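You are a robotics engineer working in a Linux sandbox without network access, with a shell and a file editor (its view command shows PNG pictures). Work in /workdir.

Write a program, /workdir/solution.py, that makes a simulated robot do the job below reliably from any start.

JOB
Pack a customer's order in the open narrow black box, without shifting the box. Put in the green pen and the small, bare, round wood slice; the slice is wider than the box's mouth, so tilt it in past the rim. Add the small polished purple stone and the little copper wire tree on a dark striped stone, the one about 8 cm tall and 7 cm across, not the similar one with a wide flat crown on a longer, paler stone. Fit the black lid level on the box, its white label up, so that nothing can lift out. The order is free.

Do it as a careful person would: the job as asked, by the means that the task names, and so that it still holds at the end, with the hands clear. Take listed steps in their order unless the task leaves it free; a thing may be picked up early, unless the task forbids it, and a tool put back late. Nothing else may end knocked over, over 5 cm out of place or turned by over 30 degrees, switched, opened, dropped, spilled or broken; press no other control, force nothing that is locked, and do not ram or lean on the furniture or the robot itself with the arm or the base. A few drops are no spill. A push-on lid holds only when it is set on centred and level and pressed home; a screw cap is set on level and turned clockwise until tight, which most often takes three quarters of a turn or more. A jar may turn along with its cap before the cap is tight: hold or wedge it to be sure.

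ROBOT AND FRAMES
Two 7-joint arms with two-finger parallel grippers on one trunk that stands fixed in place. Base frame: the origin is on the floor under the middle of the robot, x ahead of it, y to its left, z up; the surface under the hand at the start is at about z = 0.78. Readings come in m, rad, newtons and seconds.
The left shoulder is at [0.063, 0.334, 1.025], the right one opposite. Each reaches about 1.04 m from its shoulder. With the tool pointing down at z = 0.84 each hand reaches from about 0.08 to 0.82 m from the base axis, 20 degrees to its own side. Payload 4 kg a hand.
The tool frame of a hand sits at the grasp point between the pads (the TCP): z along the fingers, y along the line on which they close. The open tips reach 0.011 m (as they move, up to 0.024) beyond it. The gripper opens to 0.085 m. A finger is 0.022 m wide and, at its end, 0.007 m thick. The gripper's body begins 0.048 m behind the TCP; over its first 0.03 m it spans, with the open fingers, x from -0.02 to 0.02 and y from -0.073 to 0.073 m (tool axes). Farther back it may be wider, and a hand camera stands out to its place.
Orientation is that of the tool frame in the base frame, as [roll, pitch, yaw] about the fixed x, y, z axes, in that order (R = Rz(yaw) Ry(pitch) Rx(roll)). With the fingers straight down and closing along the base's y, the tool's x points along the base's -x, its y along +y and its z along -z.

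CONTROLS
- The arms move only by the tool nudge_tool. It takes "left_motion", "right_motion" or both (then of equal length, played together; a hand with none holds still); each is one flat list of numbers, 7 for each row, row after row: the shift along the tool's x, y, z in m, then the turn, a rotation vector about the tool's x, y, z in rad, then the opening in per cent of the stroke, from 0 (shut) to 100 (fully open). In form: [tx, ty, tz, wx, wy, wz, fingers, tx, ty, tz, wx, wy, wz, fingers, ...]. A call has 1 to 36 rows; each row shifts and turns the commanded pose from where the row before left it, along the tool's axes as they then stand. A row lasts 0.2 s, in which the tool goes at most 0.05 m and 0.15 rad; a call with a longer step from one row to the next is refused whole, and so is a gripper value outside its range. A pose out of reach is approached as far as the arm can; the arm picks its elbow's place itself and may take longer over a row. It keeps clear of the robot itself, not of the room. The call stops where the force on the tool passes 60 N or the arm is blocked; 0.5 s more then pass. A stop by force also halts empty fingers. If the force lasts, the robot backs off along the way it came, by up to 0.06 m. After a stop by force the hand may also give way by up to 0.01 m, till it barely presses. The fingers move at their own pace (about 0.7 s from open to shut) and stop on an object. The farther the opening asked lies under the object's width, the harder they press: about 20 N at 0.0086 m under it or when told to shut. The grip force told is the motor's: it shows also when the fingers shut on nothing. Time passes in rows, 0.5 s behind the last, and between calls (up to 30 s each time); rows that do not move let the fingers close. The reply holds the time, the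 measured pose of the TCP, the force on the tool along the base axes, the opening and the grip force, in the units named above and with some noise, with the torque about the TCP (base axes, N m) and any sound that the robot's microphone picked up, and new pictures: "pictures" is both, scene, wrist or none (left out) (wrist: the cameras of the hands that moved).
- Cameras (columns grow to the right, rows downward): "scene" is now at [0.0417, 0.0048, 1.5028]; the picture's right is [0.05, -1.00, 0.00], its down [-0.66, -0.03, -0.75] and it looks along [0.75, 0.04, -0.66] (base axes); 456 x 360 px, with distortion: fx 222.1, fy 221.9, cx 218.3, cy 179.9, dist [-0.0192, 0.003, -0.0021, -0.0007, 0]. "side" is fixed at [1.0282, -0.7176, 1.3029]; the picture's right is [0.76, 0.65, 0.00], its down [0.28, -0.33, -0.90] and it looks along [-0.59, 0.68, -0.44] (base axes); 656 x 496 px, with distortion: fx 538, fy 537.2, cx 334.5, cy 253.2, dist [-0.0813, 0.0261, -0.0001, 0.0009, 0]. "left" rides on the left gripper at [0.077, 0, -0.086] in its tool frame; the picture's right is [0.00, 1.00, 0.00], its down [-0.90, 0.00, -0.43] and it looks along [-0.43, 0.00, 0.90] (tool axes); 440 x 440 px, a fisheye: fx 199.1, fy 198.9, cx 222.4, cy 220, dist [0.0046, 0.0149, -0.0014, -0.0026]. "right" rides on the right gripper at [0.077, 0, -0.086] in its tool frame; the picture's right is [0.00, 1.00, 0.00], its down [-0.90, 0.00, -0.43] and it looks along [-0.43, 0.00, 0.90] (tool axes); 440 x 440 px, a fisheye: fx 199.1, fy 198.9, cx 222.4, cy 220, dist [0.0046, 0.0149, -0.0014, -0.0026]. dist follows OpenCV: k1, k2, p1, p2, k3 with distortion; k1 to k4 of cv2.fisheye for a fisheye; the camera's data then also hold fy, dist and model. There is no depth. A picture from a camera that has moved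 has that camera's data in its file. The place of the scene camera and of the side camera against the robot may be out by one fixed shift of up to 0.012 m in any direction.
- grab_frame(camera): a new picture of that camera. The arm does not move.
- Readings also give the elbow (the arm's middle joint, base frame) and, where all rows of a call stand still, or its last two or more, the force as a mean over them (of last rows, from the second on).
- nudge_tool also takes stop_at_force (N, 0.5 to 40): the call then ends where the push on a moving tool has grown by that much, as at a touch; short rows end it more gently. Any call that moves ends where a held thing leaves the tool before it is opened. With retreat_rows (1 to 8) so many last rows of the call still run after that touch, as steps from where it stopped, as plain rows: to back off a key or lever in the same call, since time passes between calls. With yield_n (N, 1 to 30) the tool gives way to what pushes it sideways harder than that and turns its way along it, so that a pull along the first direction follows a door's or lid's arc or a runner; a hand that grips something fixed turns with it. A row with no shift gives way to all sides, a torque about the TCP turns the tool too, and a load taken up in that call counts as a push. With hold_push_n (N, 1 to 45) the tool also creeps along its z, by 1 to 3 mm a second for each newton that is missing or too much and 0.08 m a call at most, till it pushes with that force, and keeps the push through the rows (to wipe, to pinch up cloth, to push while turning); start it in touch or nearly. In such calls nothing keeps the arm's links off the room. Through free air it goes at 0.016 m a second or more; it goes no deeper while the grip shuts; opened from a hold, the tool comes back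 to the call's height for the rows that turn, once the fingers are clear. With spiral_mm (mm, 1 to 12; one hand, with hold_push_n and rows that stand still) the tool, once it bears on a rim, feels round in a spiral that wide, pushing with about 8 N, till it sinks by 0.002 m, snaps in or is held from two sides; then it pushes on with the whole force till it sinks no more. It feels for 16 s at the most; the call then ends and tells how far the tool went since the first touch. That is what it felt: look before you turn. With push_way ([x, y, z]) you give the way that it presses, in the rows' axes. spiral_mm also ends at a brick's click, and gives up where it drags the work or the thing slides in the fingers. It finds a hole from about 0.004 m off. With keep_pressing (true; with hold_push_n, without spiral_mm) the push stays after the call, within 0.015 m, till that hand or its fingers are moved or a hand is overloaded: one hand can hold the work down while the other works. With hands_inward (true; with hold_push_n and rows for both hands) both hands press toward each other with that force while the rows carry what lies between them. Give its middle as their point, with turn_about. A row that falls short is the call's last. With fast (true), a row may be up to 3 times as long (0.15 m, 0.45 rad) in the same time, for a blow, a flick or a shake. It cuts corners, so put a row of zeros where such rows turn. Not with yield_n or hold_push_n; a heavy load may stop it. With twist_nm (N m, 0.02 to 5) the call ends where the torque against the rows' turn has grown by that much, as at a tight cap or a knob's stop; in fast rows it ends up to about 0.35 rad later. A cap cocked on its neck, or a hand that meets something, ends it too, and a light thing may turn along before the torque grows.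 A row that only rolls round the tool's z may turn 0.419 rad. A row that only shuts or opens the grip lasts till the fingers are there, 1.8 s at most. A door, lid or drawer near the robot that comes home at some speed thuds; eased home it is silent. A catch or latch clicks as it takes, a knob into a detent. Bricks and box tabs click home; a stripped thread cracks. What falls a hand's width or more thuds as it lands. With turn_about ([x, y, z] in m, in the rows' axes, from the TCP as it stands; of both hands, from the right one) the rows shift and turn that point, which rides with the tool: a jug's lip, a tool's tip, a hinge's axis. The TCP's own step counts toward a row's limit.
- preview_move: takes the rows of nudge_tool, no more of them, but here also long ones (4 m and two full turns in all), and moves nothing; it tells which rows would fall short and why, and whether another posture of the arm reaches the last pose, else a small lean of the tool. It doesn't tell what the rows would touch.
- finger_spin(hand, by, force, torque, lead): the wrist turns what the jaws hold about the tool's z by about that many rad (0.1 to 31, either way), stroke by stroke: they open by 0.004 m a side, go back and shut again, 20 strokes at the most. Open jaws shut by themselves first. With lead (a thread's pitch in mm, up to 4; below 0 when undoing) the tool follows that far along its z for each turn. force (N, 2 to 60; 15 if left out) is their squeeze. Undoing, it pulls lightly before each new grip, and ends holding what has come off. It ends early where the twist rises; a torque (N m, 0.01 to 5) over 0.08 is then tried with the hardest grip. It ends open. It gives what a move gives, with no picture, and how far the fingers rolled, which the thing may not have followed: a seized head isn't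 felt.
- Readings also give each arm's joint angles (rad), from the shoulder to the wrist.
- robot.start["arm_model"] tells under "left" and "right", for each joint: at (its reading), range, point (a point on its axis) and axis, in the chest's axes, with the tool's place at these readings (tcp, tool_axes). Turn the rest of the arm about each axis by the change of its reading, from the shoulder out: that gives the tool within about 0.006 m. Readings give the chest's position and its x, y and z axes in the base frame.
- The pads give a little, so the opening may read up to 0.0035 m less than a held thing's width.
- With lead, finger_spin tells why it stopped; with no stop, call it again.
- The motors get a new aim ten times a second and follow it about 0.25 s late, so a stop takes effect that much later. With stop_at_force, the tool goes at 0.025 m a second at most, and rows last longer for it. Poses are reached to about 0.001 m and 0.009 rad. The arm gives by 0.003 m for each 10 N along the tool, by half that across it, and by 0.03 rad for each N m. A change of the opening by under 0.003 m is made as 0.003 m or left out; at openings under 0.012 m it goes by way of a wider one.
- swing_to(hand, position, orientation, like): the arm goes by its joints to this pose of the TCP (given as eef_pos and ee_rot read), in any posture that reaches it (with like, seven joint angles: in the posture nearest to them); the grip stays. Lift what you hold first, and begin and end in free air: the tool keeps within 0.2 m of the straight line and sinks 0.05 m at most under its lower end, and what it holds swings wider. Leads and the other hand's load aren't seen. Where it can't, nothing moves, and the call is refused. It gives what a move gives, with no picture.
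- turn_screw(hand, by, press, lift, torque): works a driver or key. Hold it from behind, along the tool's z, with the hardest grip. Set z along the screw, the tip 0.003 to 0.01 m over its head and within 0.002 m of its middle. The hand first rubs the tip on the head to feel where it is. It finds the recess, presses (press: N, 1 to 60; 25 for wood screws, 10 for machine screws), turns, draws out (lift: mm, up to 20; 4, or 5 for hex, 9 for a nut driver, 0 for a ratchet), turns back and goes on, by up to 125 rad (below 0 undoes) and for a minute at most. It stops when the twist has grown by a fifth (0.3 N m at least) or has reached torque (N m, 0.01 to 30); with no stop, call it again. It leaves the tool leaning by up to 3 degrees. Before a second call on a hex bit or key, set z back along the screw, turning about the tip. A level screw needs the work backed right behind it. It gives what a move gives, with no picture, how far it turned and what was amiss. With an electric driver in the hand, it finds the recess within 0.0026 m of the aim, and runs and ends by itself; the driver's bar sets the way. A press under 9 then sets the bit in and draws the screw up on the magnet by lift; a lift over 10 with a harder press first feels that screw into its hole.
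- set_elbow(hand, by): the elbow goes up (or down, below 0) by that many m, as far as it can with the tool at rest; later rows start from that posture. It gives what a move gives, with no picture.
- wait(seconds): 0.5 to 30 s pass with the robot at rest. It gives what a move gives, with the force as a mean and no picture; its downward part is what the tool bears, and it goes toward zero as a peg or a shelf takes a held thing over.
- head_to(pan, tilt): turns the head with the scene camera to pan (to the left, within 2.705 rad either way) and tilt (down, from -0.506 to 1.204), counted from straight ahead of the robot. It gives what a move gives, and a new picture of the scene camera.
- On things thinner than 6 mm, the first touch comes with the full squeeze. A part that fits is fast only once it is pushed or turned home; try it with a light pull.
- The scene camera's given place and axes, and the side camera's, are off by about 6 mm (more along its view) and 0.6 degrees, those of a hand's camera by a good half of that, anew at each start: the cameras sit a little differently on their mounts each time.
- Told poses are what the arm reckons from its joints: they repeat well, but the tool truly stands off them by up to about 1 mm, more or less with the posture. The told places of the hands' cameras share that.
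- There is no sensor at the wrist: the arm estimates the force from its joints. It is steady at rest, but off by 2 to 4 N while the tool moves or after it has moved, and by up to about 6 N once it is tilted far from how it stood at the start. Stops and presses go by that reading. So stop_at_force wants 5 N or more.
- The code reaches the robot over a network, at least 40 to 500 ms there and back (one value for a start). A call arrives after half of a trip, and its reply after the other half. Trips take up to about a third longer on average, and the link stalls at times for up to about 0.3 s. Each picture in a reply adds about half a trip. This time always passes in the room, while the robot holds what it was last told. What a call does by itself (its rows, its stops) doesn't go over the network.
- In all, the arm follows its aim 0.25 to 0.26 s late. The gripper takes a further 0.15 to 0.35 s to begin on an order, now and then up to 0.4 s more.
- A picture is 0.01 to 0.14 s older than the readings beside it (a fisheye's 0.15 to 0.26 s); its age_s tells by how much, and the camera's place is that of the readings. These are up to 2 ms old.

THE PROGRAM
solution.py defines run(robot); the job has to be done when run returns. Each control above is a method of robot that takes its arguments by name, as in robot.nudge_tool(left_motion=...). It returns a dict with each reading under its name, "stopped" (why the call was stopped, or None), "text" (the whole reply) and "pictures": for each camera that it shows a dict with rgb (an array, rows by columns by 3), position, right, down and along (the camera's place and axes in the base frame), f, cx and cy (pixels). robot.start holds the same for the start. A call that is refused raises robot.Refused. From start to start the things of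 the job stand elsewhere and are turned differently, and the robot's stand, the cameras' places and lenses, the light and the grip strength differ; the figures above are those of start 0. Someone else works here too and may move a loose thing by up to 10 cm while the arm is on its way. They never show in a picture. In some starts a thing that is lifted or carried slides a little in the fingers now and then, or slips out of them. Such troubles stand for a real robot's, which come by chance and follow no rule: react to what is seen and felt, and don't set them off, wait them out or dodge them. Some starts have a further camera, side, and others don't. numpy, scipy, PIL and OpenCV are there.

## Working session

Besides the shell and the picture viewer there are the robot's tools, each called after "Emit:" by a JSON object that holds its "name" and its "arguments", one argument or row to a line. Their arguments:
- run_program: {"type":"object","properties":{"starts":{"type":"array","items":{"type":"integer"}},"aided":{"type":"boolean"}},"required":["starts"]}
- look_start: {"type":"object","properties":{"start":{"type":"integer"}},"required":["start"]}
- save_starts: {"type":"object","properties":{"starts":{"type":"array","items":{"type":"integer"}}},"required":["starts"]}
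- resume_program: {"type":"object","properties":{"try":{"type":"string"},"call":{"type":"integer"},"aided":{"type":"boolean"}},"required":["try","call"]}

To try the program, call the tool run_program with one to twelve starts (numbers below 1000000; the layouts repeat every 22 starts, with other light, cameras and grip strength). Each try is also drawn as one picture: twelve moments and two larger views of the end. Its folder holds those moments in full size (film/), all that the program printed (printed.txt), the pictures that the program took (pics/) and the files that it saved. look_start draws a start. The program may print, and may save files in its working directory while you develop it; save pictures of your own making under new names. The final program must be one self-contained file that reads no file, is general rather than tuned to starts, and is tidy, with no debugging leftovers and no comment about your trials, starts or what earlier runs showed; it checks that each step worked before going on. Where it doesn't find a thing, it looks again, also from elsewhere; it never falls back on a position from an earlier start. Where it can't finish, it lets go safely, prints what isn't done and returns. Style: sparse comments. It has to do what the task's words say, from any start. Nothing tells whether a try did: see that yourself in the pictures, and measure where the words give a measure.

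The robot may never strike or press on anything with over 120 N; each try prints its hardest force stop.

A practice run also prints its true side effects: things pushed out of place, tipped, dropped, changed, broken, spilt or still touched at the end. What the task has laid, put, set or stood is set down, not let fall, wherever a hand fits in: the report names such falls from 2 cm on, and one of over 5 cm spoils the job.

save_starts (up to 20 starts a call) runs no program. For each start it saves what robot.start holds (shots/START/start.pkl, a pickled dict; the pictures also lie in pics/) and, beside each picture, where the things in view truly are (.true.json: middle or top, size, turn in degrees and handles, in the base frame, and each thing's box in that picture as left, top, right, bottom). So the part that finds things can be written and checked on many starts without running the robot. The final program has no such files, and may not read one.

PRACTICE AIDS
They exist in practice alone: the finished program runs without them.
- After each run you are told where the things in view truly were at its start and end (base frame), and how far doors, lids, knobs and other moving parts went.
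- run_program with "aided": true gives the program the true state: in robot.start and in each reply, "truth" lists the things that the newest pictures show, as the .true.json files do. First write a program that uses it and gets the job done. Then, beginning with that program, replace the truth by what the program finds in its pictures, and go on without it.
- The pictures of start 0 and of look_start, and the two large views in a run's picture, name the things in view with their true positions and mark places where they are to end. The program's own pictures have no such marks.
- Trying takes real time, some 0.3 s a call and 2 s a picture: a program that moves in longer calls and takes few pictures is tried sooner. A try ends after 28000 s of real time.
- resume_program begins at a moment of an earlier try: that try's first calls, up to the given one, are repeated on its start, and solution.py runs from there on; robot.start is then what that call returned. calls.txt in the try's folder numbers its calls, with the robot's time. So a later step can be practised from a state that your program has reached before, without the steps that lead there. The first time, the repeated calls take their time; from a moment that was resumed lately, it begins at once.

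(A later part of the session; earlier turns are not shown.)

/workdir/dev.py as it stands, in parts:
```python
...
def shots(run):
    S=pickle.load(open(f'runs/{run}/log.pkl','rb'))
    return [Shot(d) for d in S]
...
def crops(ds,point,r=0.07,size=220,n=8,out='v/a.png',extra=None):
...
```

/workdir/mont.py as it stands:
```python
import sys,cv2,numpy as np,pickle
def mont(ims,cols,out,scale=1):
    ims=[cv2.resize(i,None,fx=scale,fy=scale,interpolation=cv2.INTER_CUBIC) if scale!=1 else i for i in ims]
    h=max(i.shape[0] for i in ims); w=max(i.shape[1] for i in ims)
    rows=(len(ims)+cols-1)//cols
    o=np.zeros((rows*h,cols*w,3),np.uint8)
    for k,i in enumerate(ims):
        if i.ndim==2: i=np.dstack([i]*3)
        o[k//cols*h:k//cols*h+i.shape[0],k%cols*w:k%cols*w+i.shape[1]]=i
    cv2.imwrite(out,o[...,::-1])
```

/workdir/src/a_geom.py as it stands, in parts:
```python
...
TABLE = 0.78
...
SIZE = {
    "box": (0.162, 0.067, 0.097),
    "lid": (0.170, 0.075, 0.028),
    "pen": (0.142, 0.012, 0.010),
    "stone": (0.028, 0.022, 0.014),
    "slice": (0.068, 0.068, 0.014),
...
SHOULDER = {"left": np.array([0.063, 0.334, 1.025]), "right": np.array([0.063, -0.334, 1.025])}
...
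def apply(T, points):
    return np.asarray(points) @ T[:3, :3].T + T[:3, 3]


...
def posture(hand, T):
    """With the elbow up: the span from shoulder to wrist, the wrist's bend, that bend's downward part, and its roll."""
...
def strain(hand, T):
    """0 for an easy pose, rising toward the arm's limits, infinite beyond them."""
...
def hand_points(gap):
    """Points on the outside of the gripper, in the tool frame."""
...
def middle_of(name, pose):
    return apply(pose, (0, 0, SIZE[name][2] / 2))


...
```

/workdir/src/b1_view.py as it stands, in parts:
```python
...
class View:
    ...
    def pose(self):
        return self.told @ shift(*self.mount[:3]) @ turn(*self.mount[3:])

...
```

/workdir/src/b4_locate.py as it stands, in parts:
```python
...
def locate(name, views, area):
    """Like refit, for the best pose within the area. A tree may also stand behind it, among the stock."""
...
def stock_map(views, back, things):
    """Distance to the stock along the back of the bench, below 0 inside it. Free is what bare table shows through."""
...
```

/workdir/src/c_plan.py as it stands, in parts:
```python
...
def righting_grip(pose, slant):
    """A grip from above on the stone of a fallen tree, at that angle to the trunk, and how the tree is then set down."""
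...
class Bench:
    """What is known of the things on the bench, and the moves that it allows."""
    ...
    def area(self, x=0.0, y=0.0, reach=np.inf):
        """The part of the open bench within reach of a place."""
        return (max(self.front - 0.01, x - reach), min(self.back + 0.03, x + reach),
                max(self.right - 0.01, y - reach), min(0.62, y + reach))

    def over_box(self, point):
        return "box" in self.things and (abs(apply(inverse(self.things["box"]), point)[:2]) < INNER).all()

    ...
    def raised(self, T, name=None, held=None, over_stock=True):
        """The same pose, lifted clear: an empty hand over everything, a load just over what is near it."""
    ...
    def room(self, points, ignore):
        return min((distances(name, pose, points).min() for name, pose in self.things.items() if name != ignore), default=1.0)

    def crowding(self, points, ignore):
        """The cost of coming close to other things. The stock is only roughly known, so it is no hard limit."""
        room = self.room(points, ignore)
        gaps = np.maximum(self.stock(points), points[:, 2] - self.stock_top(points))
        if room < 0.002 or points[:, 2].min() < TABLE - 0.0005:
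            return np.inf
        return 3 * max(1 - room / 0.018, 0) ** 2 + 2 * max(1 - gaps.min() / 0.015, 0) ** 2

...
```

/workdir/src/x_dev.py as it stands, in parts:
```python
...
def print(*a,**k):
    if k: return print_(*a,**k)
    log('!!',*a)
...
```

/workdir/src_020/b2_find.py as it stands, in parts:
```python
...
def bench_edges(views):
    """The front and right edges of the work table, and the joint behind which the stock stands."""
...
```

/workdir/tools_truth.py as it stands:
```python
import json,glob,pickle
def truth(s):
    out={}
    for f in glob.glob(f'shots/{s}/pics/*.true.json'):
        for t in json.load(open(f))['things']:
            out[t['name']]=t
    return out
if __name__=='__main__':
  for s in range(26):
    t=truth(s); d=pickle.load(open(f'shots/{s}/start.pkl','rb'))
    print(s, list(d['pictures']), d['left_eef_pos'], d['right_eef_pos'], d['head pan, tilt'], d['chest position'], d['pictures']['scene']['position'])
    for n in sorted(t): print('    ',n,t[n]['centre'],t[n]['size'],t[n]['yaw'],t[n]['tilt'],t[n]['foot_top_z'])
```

```bash
cd /workdir && cat > t30.py <<'E'
from dev import *
def bench_at(run,k):
    S=shots(run); V=[d for d in S if d['by']=='survey'][18*k:18*k+18]; views=[d['view'] for d in V]
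    b=Bench(*bench_edges(views)); 
    for n in SIZE:
        P,m=locate(n,views,b.area())
        if m>0 and not b.over_box(middle_of(n,P)): b.things[n]=P
        print(n,round(m,2),end='; ')
    b.stock=stock_map(views,b.back,b.things); return b,V
if __name__=='__main__':
  ims=[]
  for run,k,n in (('022_start14',2,'tree'),('021_start9',2,'tree'),('022_start1',2,'stone')):
    b,V=bench_at(run,k); T=b.things[n]; print(run,np.round(T,2),b.front,b.back)
    if n=='tree':
      for sl in np.radians([70,80,90]):
        g,rest=righting_grip(T,sl); P=T@g.pose
        for h in SHOULDER:
            pts=apply(P,np.vstack([hand_points(g.opening),hand_points(round(g.width,3))]))
            print(h,'%.1f %.1f'%(strain(h,P),strain(h,b.raised(P))),np.round(posture(h,P),2),'room %.3f'%b.room(pts,n),'low %.3f'%(pts[:,2].min()-TABLE),'crowd %.1f'%b.crowding(pts,n))
    c=middle_of(n,T); near=sorted(V,key=lambda d:np.linalg.norm(d['view'].pose[:2,3]-c[:2]))[:3]
    ims+=crops(near,c,r=0.14,size=400)
  mont(ims,3,'v/a.png')
E
python3 t30.py
```

```text
box 0.23; lid 0.33; pen -0.16; stone -1.0; slice 0.21; tree 0.22; 022_start14 [[-0.18  0.44  0.88  0.63]
 [-0.76  0.5  -0.41  0.07]
 [-0.62 -0.74  0.24  0.8 ]
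 [ 0.    0.    0.    1.  ]] 0.4300000000000002 0.7660000000000005
left 0.1 0.5 [0.67 1.34 0.97 3.14] room -0.009 low 0.013 crowd inf
right inf inf [0.72 1.56 1.   4.14] room -0.009 low 0.013 crowd inf
left 0.0 0.0 [0.62 0.99 0.83 3.14] room -0.015 low 0.013 crowd inf
right 0.4 inf [0.7  1.3  0.96 4.23] room -0.015 low 0.013 crowd inf
left 0.0 0.0 [0.56 0.65 0.6  3.14] room -0.020 low 0.011 crowd inf
right 0.0 0.4 [0.67 1.12 0.87 4.39] room -0.020 low 0.011 crowd inf
box 0.22; lid 0.33; pen 0.3; stone 0.32; slice 0.26; tree 0.2; 021_start9 [[-0.54 -0.3  -0.78  0.54]
 [-0.69 -0.38  0.62  0.07]
 [-0.48  0.88 -0.    0.8 ]
 [ 0.    0.    0.    1.  ]] 0.38000000000000017 0.7160000000000004
left 1.6 inf [0.43 0.28 0.26 0.5 ] room -0.014 low 0.017 crowd inf
right 0.0 0.0 [0.63 1.09 0.82 1.77] room -0.014 low 0.017 crowd inf
left inf inf [0.49 0.58 0.55 0.26] room -0.009 low 0.018 crowd inf
right 0.0 0.0 [0.63 1.09 0.87 1.58] room -0.009 low 0.018 crowd inf
left inf inf [0.54 0.88 0.77 0.18] room -0.004 low 0.020 crowd inf
right 0.0 0.0 [0.64 1.12 0.9  1.4 ] room -0.004 low 0.020 crowd inf
box 0.28; lid 0.27; pen 0.31; stone 0.3; slice 0.27; tree 0.23; 022_start1 [[-0.89 -0.45  0.    0.52]
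 [ 0.45 -0.89  0.    0.07]
 [ 0.    0.    1.    0.78]
 [ 0.    0.    0.    1.  ]] 0.3820000000000002 0.7160000000000004
```

View /workdir/v/a.png

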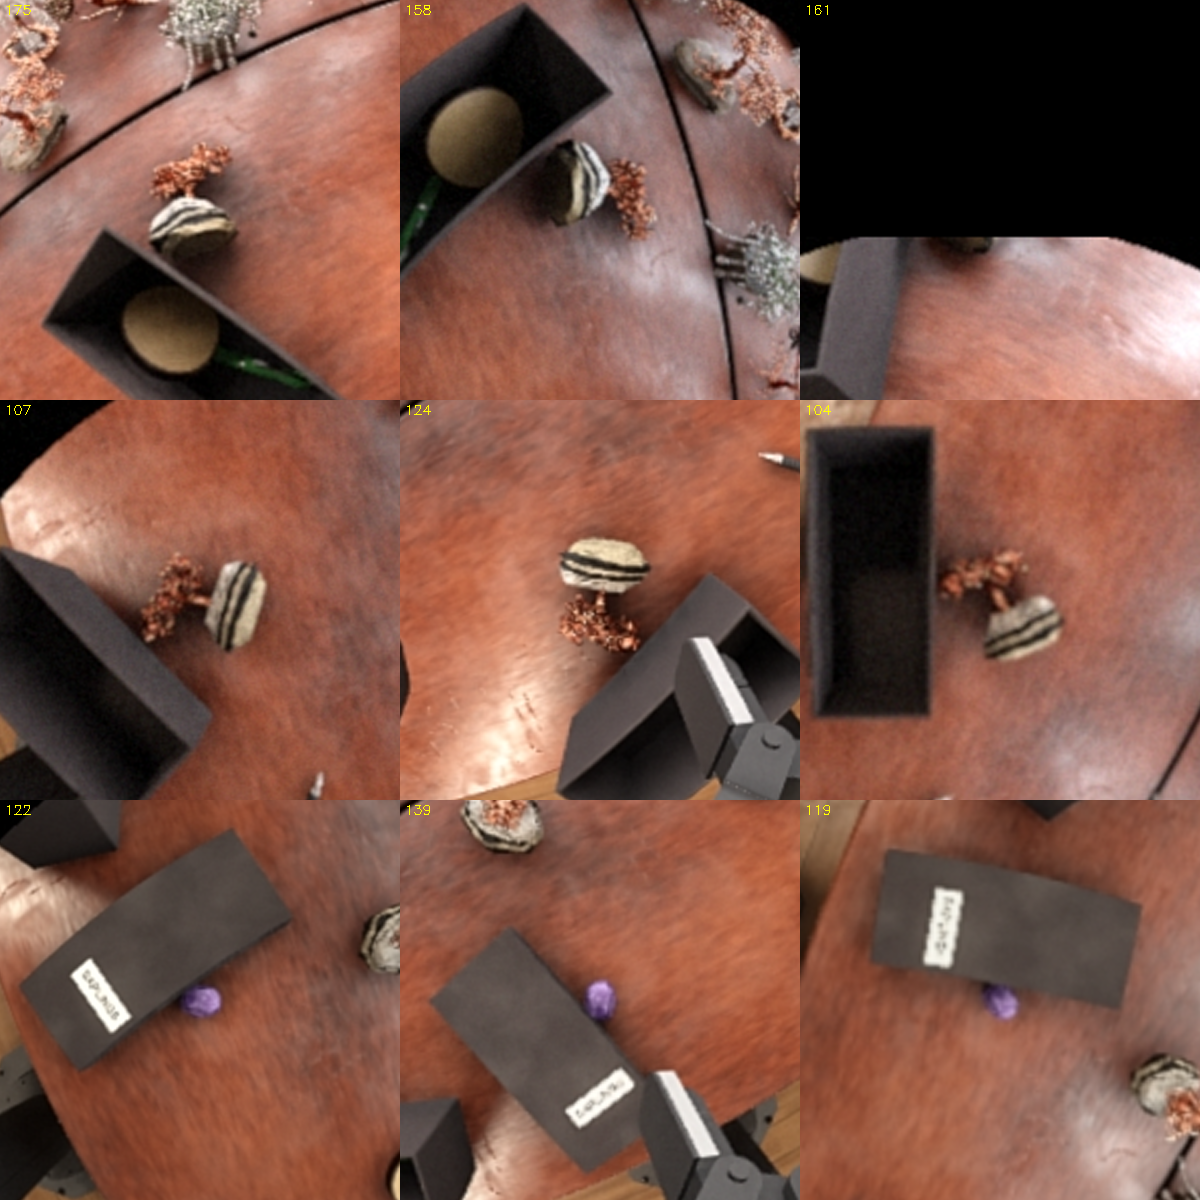

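```bash
cd /workdir && wc -l src/*.py && cat build.sh && cat src/a_geom.py
```

```text
  181 src/a_geom.py
  144 src/b1_view.py
  165 src/b2_find.py
  139 src/b3_tree.py
  131 src/b4_locate.py
  275 src/c_plan.py
  113 src/d_move.py
  372 src/e_job.py
   82 src/x_aided.py
  103 src/x_dev.py
   41 src/x_drop.py
   25 src/x_grip.py
   13 src/x_survey.py
    7 src/x_test.py
 1791 total
#!/bin/bash
cd /workdir/src
P="a_geom.py b1_view.py b2_find.py b3_tree.py b4_locate.py c_plan.py d_move.py e_job.py"
if [ "$1" = final ]; then cat $P > ../solution.py; else cat $P x_dev.py $1 > ../solution.py; fi
python3 -m py_compile ../solution.py
"""Packs pen, purple stone, wood slice and wire tree into the black box and fits the lid."""
from collections import Counter, namedtuple
from contextlib import suppress
from functools import lru_cache
from itertools import combinations, product

import cv2
import numpy as np
from scipy.ndimage import distance_transform_edt, map_coordinates
from scipy.optimize import least_squares
from scipy.spatial import cKDTree
from scipy.spatial.transform import Rotation

TABLE = 0.78
# Length, width and height. A thing's frame lies under its middle, with x along its length.
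SIZE = {
    "box": (0.162, 0.067, 0.097),
    "lid": (0.170, 0.075, 0.028),
    "pen": (0.142, 0.012, 0.010),
    "stone": (0.028, 0.022, 0.014),
    "slice": (0.068, 0.068, 0.014),
    "tree": (0.073, 0.059, 0.079),
}
INNER = (0.079, 0.0315)
FLOOR = 0.004
RIM = SIZE["box"][2]
LID_TOP = 0.003

SHOULDER = {"left": np.array([0.063, 0.334, 1.025]), "right": np.array([0.063, -0.334, 1.025])}
OUTWARD = {"left": 1, "right": -1}
UPPER_ARM, FOREARM, WRIST = 0.4208, 0.3145, 0.3095
STROKE = 0.0852


# ---------------------------------------------------------------- poses

def turn(x=0.0, y=0.0, z=0.0):
    T = np.eye(4)
    T[:3, :3] = cv2.Rodrigues(np.array([x, y, z], float))[0]
    return T


def shift(x=0.0, y=0.0, z=0.0):
    T = np.eye(4)
    T[:3, 3] = x, y, z
    return T


def on_table(x, y, yaw=0.0):
    return shift(x, y, TABLE) @ turn(z=yaw)


def apply(T, points):
    return np.asarray(points) @ T[:3, :3].T + T[:3, 3]


def inverse(T):
    return np.linalg.inv(T)


def heading(T):
    return np.arctan2(T[1, 0], T[0, 0])


def wrap(angle):
    return (angle + np.pi) % (2 * np.pi) - np.pi


def angle_of(T):
    return np.arccos(np.clip((np.trace(T[:3, :3]) - 1) / 2, -1, 1))


def attitude_of(T):
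    return shift(*-T[:3, 3]) @ T


def upright(T):
    return T[2, 2] > 0.9


def unit(v):
    return v / (np.linalg.norm(v, axis=-1, keepdims=True) + 1e-12)


DOWN = turn(y=np.pi)
HALF_TURN = turn(z=np.pi)
SEATED = shift(z=RIM + LID_TOP - SIZE["lid"][2])


def lean_and_yaw(T):
    axis = np.cross([0, 0, -1], T[:3, 2])
    lean = unit(axis) * np.arctan2(np.linalg.norm(axis), -T[2, 2])
    return lean, heading(turn(*-lean) @ T @ DOWN)


def tool_pose(position, lean, yaw):
    return shift(*position) @ turn(*lean) @ turn(z=yaw) @ DOWN


# ---------------------------------------------------------------- the arm and its hand

def posture(hand, T):
    """With the elbow up: the span from shoulder to wrist, the wrist's bend, that bend's downward part, and its roll."""
    wrist = T[:3, 3] - WRIST * T[:3, 2]
    span = np.linalg.norm(wrist - SHOULDER[hand])
    way = (wrist - SHOULDER[hand]) / span
    d = np.clip(span, 0.2, 0.73)
    along = (d * d + UPPER_ARM ** 2 - FOREARM ** 2) / (2 * d)
    side = unit(np.array([-way[1], way[0], 0.0]))
    forearm = unit((d - along) * way - np.sqrt(UPPER_ARM ** 2 - along ** 2) * np.cross(way, side))
    x, y, z = forearm @ T[:3, :3]
    return span, np.arccos(np.clip(z, -1, 1)), np.cross(side, forearm) @ T[:3, 2], np.arctan2(y, -x) % (2 * np.pi)


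def strain(hand, T):
    """0 for an easy pose, rising toward the arm's limits, infinite beyond them."""
    span, bend, flex, roll = posture(hand, T)
    roll = abs(roll - np.pi)
    if not (0.36 < span < 0.715 and bend < 1.92 and flex > 0.25 and roll < 2.75):
        return np.inf
    excess = (span - 0.66) / 0.055, (0.44 - span) / 0.08, (bend - 1.7) / 0.3, (0.5 - flex) / 0.25, (roll - 2.1) / 0.65
    return sum(max(e, 0.0) ** 2 for e in excess)


def tip_reach(gap):
    return np.sqrt(0.0571 ** 2 - (gap / 2 - 0.005) ** 2) - 0.032


def block(low, high, spacing):
    axes = [np.linspace(a, b, int(np.ceil((b - a) / spacing)) + 1) for a, b in zip(low, high)]
    return np.array(list(product(*axes)))


@lru_cache(maxsize=None)
def hand_points(gap):
    """Points on the outside of the gripper, in the tool frame."""
    y, z = gap / 2, tip_reach(gap)
    knuckle = np.interp(gap, [0, 0.03, 0.064, 0.085], [0.062, 0.066, 0.069, 0.069])
    knuckle_z = np.interp(gap, [0, 0.03, 0.064, 0.085], [-0.063, -0.070, -0.079, -0.087])
    outline = np.array([
        (0.011, y, z), (0.011, y + 0.007, z), (0.011, y + 0.007, z - 0.006), (0.009, y + 0.014, z - 0.007),
        (0.011, y + 0.014, z - 0.038), (0.014, y + 0.029, z - 0.045), (0.016, y + 0.032, z - 0.052),
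        (0.016, knuckle, knuckle_z), (0.016, knuckle - 0.003, knuckle_z - 0.008), (0.022, 0.040, -0.085),
        (0.034, 0.030, -0.100)])
    edge = np.vstack([np.linspace(a, b, int(np.linalg.norm(b - a) / 0.008) + 2) for a, b in zip(outline, outline[1:])])
    parts = [edge * (sx, sy, 1) for sx in (-1, 0, 1) for sy in (-1, 1)]
    parts.append(block((-0.02, -y - 0.01, z - 0.045), (0.02, y + 0.01, z - 0.045), 0.02))
    parts.append(block((-0.058, -0.02, -0.125), (-0.03, 0.02, -0.085), 0.02))
    parts.append(block((0.06, -0.018, -0.12), (0.1, 0.018, -0.082), 0.02))
    parts.append(block((-0.08, -0.045, -0.18), (0.08, 0.045, -0.155), 0.04))
    ring = np.linspace(0, 2 * np.pi, 12, endpoint=False)
    for depth in np.arange(-0.11, -0.36, -0.04):
        parts.append(np.column_stack([0.047 * np.cos(ring), 0.047 * np.sin(ring), np.full(12, depth)]))
    return np.vstack(parts)


@lru_cache(maxsize=None)
def thing_points(name):
    length, width, height = SIZE[name]
    if name == "slice":
        ring = np.linspace(0, 2 * np.pi, 24, endpoint=False)
        return np.array([(length / 2 * np.cos(a), width / 2 * np.sin(a), z) for a in ring for z in (0, height)])
    if name == "tree":
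        stone = base_surface()[0][::3]
        crown = [ball[:3] + way * ball[3] for ball in CROWN for way in np.vstack([np.eye(3), -np.eye(3)])]
        return np.vstack([stone[::4], stone[-20:], stone[-20:] * (0.85, 0.85, 0), crown])
    return block((-length / 2, -width / 2, 0), (length / 2, width / 2, height), 0.02)


def middle_of(name, pose):
    return apply(pose, (0, 0, SIZE[name][2] / 2))


def distances(name, pose, points):
    half = np.array(SIZE[name]) / 2
    local = apply(inverse(pose), points) - (0, 0, half[2])
    if name in ("slice", "tree"):
        out = np.column_stack([np.hypot(local[:, 0], local[:, 1]) - half[0], abs(local[:, 2]) - half[2]])
    else:
        out = abs(local) - half
    return np.linalg.norm(np.maximum(out, 0), axis=1) + np.minimum(out.max(1), 0)
```

```bash
cd /workdir && cat src/c_plan.py
```

```text
# ---------------------------------------------------------------- planning

# pose: the tool in the thing's frame; opening: the gap on the way in; width: the gap that holds it.
Grip = namedtuple("Grip", "pose opening width cost")
# target: where the thing is to be let go, in the box's frame or (for a stop-over) on the table.
Plan = namedtuple("Plan", "cost hand grip target")
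NO_PLAN = Plan(np.inf, None, None, None)

PEN_SLOPE = np.radians(26)
TREE_TURN = np.radians(10)
RIGHTING_LEAN = np.radians(55)
TREE_CROWN = np.array([0.003, 0.001, 0.0])


def grip_at(point, yaw, width, opening, tips, pitch=0.0, roll=0.0, cost=0.0):
    """Fingers that close along the y of a frame turned by yaw, their lowest corner at height tips."""
    attitude = turn(z=yaw) @ turn(x=roll) @ turn(y=pitch) @ DOWN
    end = tip_reach(width)
    corners = apply(attitude, [(x, y, 0.006) for x in (-0.011, 0.011) for y in (-width / 2, width / 2)])
    pose = shift(point[0], point[1], tips - corners[:, 2].min()) @ attitude @ shift(z=0.006 - end)
    # The camera sees the load only from the upper side of a leaning hand.
    return [Grip(T, opening, width, cost) for T in (pose, pose @ HALF_TURN) if T[2, 0] > -0.3]


def packing_grips(name):
    grips = []
    if name == "pen":
        for yaw, reach, opening in product((0, np.pi), (0.048, 0.035), (0.035, 0.024)):
            cost = (0.048 - reach) * 60 + (0.035 - opening) * 40
            grips += grip_at((reach * np.cos(yaw), 0), yaw, 0.010, opening, 0.0005, PEN_SLOPE, cost=cost)
    elif name == "stone":
        for yaw, pitch in product(np.radians([0, -20, 20, 90]), np.radians([0, -15, 15, -30, 30])):
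            cost = abs(pitch) + 0.6 * abs(yaw)
            grips += grip_at((0, 0), yaw, 0.022 + 0.006 * abs(np.sin(yaw)), 0.045, 0.001, pitch, cost=cost)
    elif name == "slice":
        for yaw, slope in product(np.radians(np.arange(0, 360, 15)), (55, 50, 45)):
            grips += grip_at((0, 0), yaw, 0.068, STROKE, 0.002, np.radians(slope), cost=0.1 * (55 - slope))
    elif name == "tree":
        for pitch in np.radians([0, -8, 8]):
            grips += grip_at(TREE_CROWN, TREE_TURN - np.pi / 2, 0.065, STROKE, 0.046, pitch, cost=5 * abs(pitch))
    else:
        for reach, pitch in product((0, -0.02, 0.02), np.radians([0, -12, 12, -24, 24])):
            grips += grip_at((reach, 0), 0, 0.075, STROKE, 0.008, pitch, cost=3 * abs(pitch) + 40 * abs(reach))
    return grips


def shifting_grips(name):
    grips = []
    pitches = np.radians([0, -15, 15, -30, 30])
    if name == "pen":
        for reach, pitch, roll in product((0, -0.025, 0.025), pitches, np.radians([0, -12, 12])):
            grips += grip_at((reach, 0), 0, 0.010, 0.03, 0.0005, pitch, roll, abs(pitch) + 3 * abs(roll) + 20 * abs(reach))
    elif name == "slice":
        for yaw, pitch in product(np.radians(np.arange(0, 180, 15)), pitches):
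            grips += grip_at((0, 0), yaw, 0.068, STROKE, 0.002, pitch, cost=abs(pitch))
    elif name == "tree":
        for pitch, roll in product(pitches, np.radians([0, 12, 21])):
            grips += grip_at((-0.007, -0.006), TREE_TURN, 0.045, 0.07, 0.036, pitch, roll, abs(pitch) + abs(roll) + 0.3)
        for pitch in pitches:
            grips += grip_at(TREE_CROWN, TREE_TURN - np.pi / 2, 0.065, STROKE, 0.046, pitch, cost=abs(pitch))
    else:
        grips = packing_grips(name)
    return grips


def righting_grip(pose, slant):
    """A grip from above on the stone of a fallen tree, at that angle to the trunk, and how the tree is then set down."""
    yaw = np.arctan2(pose[2, 1], pose[2, 0]) + np.pi
    stone = apply(turn(z=-yaw), base_surface()[0])
    low, high = stone.min(0), stone.max(0)
    middle = apply(turn(z=yaw), (low + high) / 2)
    grip = grip_at(middle, yaw, high[1] - low[1], STROKE, 0.0, -slant)[0]
    tilt = turn(z=yaw) @ turn(y=slant - RIGHTING_LEAN) @ turn(z=-yaw)
    lowest = min(apply(tilt, base_surface()[0] - (0, 0, 0.006))[:, 2].min(),
                 apply(tilt @ grip.pose, hand_points(round(grip.width, 3)))[:, 2].min())
    return grip._replace(cost=4 * abs(slant - 1.2)), shift(z=-lowest) @ tilt


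def packing_attitudes(name, grip, end):
    """Ways to hold the tool over the box, in its frame, each with a cost. The slice goes to the given end."""
    along = [turn(z=yaw) @ DOWN for yaw in (np.pi / 2, -np.pi / 2)]
    if name == "pen":
        ways = [turn(z=yaw + skew) @ DOWN for yaw in (0, np.pi) for skew in (-0.15, 0.15)]
        return [(T, 0.0 if (T @ inverse(grip.pose))[0, 3] * end < 0 else 0.5) for T in ways]
    if name == "stone":
        return [(turn(y=-end * lean) @ T, 2 * (0.35 - lean)) for T in along for lean in (0.35, 0.2, 0.0)]
    if name == "slice":
        return [(turn(y=-end * lean) @ T @ turn(y=-0.08), 5 * (0.35 - lean)) for T in along for lean in (0.35, 0.2, 0.0)]
    if name == "tree":
        level = turn(z=np.pi * (end < 0) - TREE_TURN) @ attitude_of(grip.pose)
        return [(turn(y=end * lean) @ level, 10 * (0.16 - lean)) for lean in (0.16, 0.08)]
    return [(T @ attitude_of(grip.pose), 0.0) for T in (np.eye(4), HALF_TURN)]


def way_in(name, held, width, attitude, end):
    """Tool poses in the box's frame, from above the rim down to where the thing meets the floor."""
    load = apply(attitude @ held, thing_points(name))
    body = apply(attitude, hand_points(round(width + 0.005, 3)))
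    middle = (load.min(0) + load.max(0)) / 2
    top = max(RIM + 0.012 - load[:, 2].min(), RIM + 0.012 - body[:, 2].min())
    if name == "lid":
        return [shift(-middle[0], -middle[1], z) @ attitude for z in (top, top - 0.037)]
    if name == "pen":
        low_end = load[load[:, 2].argmin(), 0]
        x = np.sign(low_end) * (INNER[0] - 0.009) - low_end
        return [shift(x, 0, z) @ attitude for z in (top, RIM - 0.017)]
    bottom = FLOOR - min(load[:, 2].min(), body[:, 2].min())
    wanted = (-end if name == "tree" else end) * 0.05 - middle[0]
    points = np.vstack([load, body])
    poses = []
    for z in np.linspace(top, bottom, 9):
        inside = points[points[:, 2] + min(z, top - 0.03) < RIM + 0.001, 0]
        low, high = -INNER[0] + 0.004 - inside.min(), INNER[0] - 0.004 - inside.max()
        x = np.clip(wanted, low, high) if low < high else (low + high) / 2
        poses.append(shift(x, -middle[1], z) @ attitude)
    return poses


def rolling_way(place, end, yaw):
    """Tool poses in the box's frame: the shut fingers go in behind the slice and roll it toward its end."""
    def fingers(x, z, lean):
        return shift(end * x, 0, z) @ turn(y=end * lean) @ turn(z=yaw) @ DOWN @ shift(z=-tip_reach(0.0))

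    behind = max(end * place - 0.054, -0.064)
    lean = np.interp(behind, (-0.064, -0.02), (0.44, 0.03))
    return [fingers(behind, RIM + 0.012, lean), fingers(behind, 0.022, lean), fingers(-0.016, 0.03, 0.0),
            fingers(-0.024, 0.032, 0.0), fingers(-0.024, RIM + 0.012, 0.0)]


def lid_way(corner, push):
    """Lid poses in the box's frame: one corner dips past the rim, and the lid is drawn in and levelled from there."""
    pivot = np.array([*corner, 0]) * (0.082, 0.0345, 0)
    seat = LID_TOP - SIZE["lid"][2]
    steps = [(0.004, 0.004, 0.012, 1, 1), (0.004, 0.004, -0.005, 1, 1), (-push, 0.004, -0.005, 1, 1),
             (-push, 0.004, -0.005, 0, 1), (-push / 2, -push, -0.005, 0, 1), (-push / 2, -push, -0.005, 0, 0),
             (0, 0, -0.010, 0, 0), (0, 0, seat - 0.006, 0, 0)]
    return [shift(*pivot + (corner[0] * x, corner[1] * y, RIM + z)) @ turn(x=-0.145 * corner[1] * roll)
            @ turn(y=0.06 * corner[0] * pitch) @ shift(*-pivot) for x, y, z, pitch, roll in steps]


def bulk(name=None, held=None):
    """Points on the hand, open or shut, and on its load."""
    load = [apply(held, thing_points(name))] if name else []
    return np.vstack([hand_points(STROKE), hand_points(0.0)] + load)


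class Bench:
    """What is known of the things on the bench, and the moves that it allows."""

    def __init__(self, front, back, right):
        self.front, self.back, self.right = front, back, right
        self.things = {}
        self.stock = None
        self.tries = Counter()

    def area(self, x=0.0, y=0.0, reach=np.inf):
        """The part of the open bench within reach of a place."""
        return (max(self.front - 0.01, x - reach), min(self.back + 0.03, x + reach),
                max(self.right - 0.01, y - reach), min(0.62, y + reach))

    def over_box(self, point):
        return "box" in self.things and (abs(apply(inverse(self.things["box"]), point)[:2]) < INNER).all()

    def stock_top(self, points):
        return TABLE + np.clip(0.115 + 1.2 * (points[:, 0] - self.back - 0.015), 0.115, 0.26)

    def raised(self, T, name=None, held=None, over_stock=True):
        """The same pose, lifted clear: an empty hand over everything, a load just over what is near it."""
        points = apply(T, bulk(name, held))
        heights = (self.stock_top(points) + 0.01) * over_stock
        if name:
            heights -= 2 * np.maximum(self.back - 0.04 - points[:, 0], 0)
            for other, pose in self.things.items():
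                if other != name:
                    footprint = apply(pose, thing_points(other))
                    apart = cKDTree(footprint[:, :2]).query(points[:, :2])[0]
                    heights = np.maximum(heights, footprint[:, 2].max() + 0.012 - 2 * np.maximum(apart - 0.03, 0))
        return shift(z=max((np.maximum(heights, TABLE + 0.03) - points[:, 2]).max(), 0)) @ T

    def way_out(self, T, name, held):
        """Tool poses that draw a thing forward out of the front row of the stock."""
        def clearance(way):
            return sum(min(self.stock(apply(P @ held, thing_points(name))).min(), 0.02) for P in way)

        depth = (T @ held)[0, 3] - self.back + 0.12
        ways = [[shift(-d, slant * d) @ T for d in np.arange(0, depth, 0.02)] for slant in (0.0, -0.3, 0.3)]
        return [self.raised(P, name, held, over_stock=False) for P in max(ways, key=clearance)]

    def room(self, points, ignore):
        return min((distances(name, pose, points).min() for name, pose in self.things.items() if name != ignore), default=1.0)

    def crowding(self, points, ignore):
        """The cost of coming close to other things. The stock is only roughly known, so it is no hard limit."""
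        room = self.room(points, ignore)
        gaps = np.maximum(self.stock(points), points[:, 2] - self.stock_top(points))
        if room < 0.002 or points[:, 2].min() < TABLE - 0.0005:
            return np.inf
        return 3 * max(1 - room / 0.018, 0) ** 2 + 2 * max(1 - gaps.min() / 0.015, 0) ** 2

    def grip_cost(self, hand, name, pose, grip):
        T = pose @ grip.pose
        cost = grip.cost + strain(hand, T) + 0.3 * self.tries[hand, grip.pose.tobytes()]
        if cost < np.inf:
            cost += strain(hand, self.raised(T))
        if cost < np.inf:
            cost += self.crowding(apply(T, np.vstack([hand_points(grip.opening), hand_points(round(grip.width, 3))])), name)
        return cost

    def packing_cost(self, hand, name, grip, attitude, end):
        box = self.things["box"]
        way = way_in(name, inverse(grip.pose), grip.width, attitude, end)
        cost = strain(hand, box @ way[0]) + strain(hand, box @ way[-1])
        if cost < np.inf:
            cost += self.crowding(apply(box @ way[-1], hand_points(round(grip.width, 3))), "box")
        return cost

    def packing_plan(self, name, end, pose=None):
        pose = self.things[name] if pose is None else pose
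        best = NO_PLAN
        for hand in SHOULDER if upright(pose) else ():
            picks = [(self.grip_cost(hand, name, pose, grip), grip) for grip in packing_grips(name)]
            for pick, grip in sorted(picks, key=lambda p: p[0]):
                if pick >= best.cost:
                    break
                for attitude, extra in packing_attitudes(name, grip, end):
                    cost = pick + extra + self.packing_cost(hand, name, grip, attitude, end)
                    if cost < best.cost:
                        best = Plan(cost, hand, grip, attitude)
        return best

    def better_end(self):
        """The end of the box for stone and slice that suits the arms best; the tree takes the other."""
        def cost(end):
            return sum(min(self.packing_plan(name, end).cost, 7) for name in ("slice", "tree") if name in self.things)

        return min((1, -1), key=cost)

    def free_spots(self, name):
        """Poses on the open bench for a stop-over; first those that are roomy, near, and far from the table's edges."""
        spots = []
        yaws = (0.0,) if name == "slice" else np.radians(np.arange(0, 360 if name == "tree" else 180, 45))
        for x, y, yaw in product(np.arange(self.front + 0.06, self.back - 0.06, 0.03), np.arange(-0.32, 0.5, 0.04), yaws):
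            pose = on_table(x, y, yaw)
            points = apply(pose, thing_points(name))
            room = min(self.room(points, name), self.back - points[:, 0].max())
            edge = (points[:, :2] - (self.front, self.right)).min()
            if min(room, edge) > 0.025:
                way = np.linalg.norm((pose - self.things[name])[:2, 3])
                spots.append((0.5 * way + 0.5 * abs(y - 0.05) - 6 * min(room, 0.06) - 3 * min(edge, 0.11), pose))
        return [pose for _, pose in sorted(spots, key=lambda s: s[0])]

    def stop_over(self, name, end, grips, rest):
        """The best move to a free spot, counting the cost of packing the thing from there."""
        picks = [(self.grip_cost(hand, name, self.things[name], grip), hand, grip) for hand in SHOULDER for grip in grips]
        picks = sorted((p for p in picks if p[0] < np.inf), key=lambda p: p[0])[:8]
        best, tried = NO_PLAN, 0
        for spot in self.free_spots(name)[:400] if picks else ():
            cost, hand, grip = min(((c + self.grip_cost(h, name, spot @ rest, g) - g.cost, h, g) for c, h, g in picks),
                                   key=lambda p: p[0])
            tried += cost < np.inf
            if cost < best.cost:
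                cost += self.packing_plan(name, end, spot).cost + 0.01 * tried
                best = min(best, Plan(cost, hand, grip, spot @ rest), key=lambda plan: plan.cost)
            if tried >= 40:
                break
        return best

    def shifting_plan(self, name, end):
        """A move that makes the thing easier to pack: to another spot and, for a fallen tree, onto its foot."""
        if upright(self.things[name]):
            return self.stop_over(name, end, shifting_grips(name), np.eye(4))
        ways = [righting_grip(self.things[name], slant) for slant in np.radians([70, 80, 90])]
        return min((self.stop_over(name, end, [grip], rest) for grip, rest in ways), key=lambda plan: plan.cost)
```

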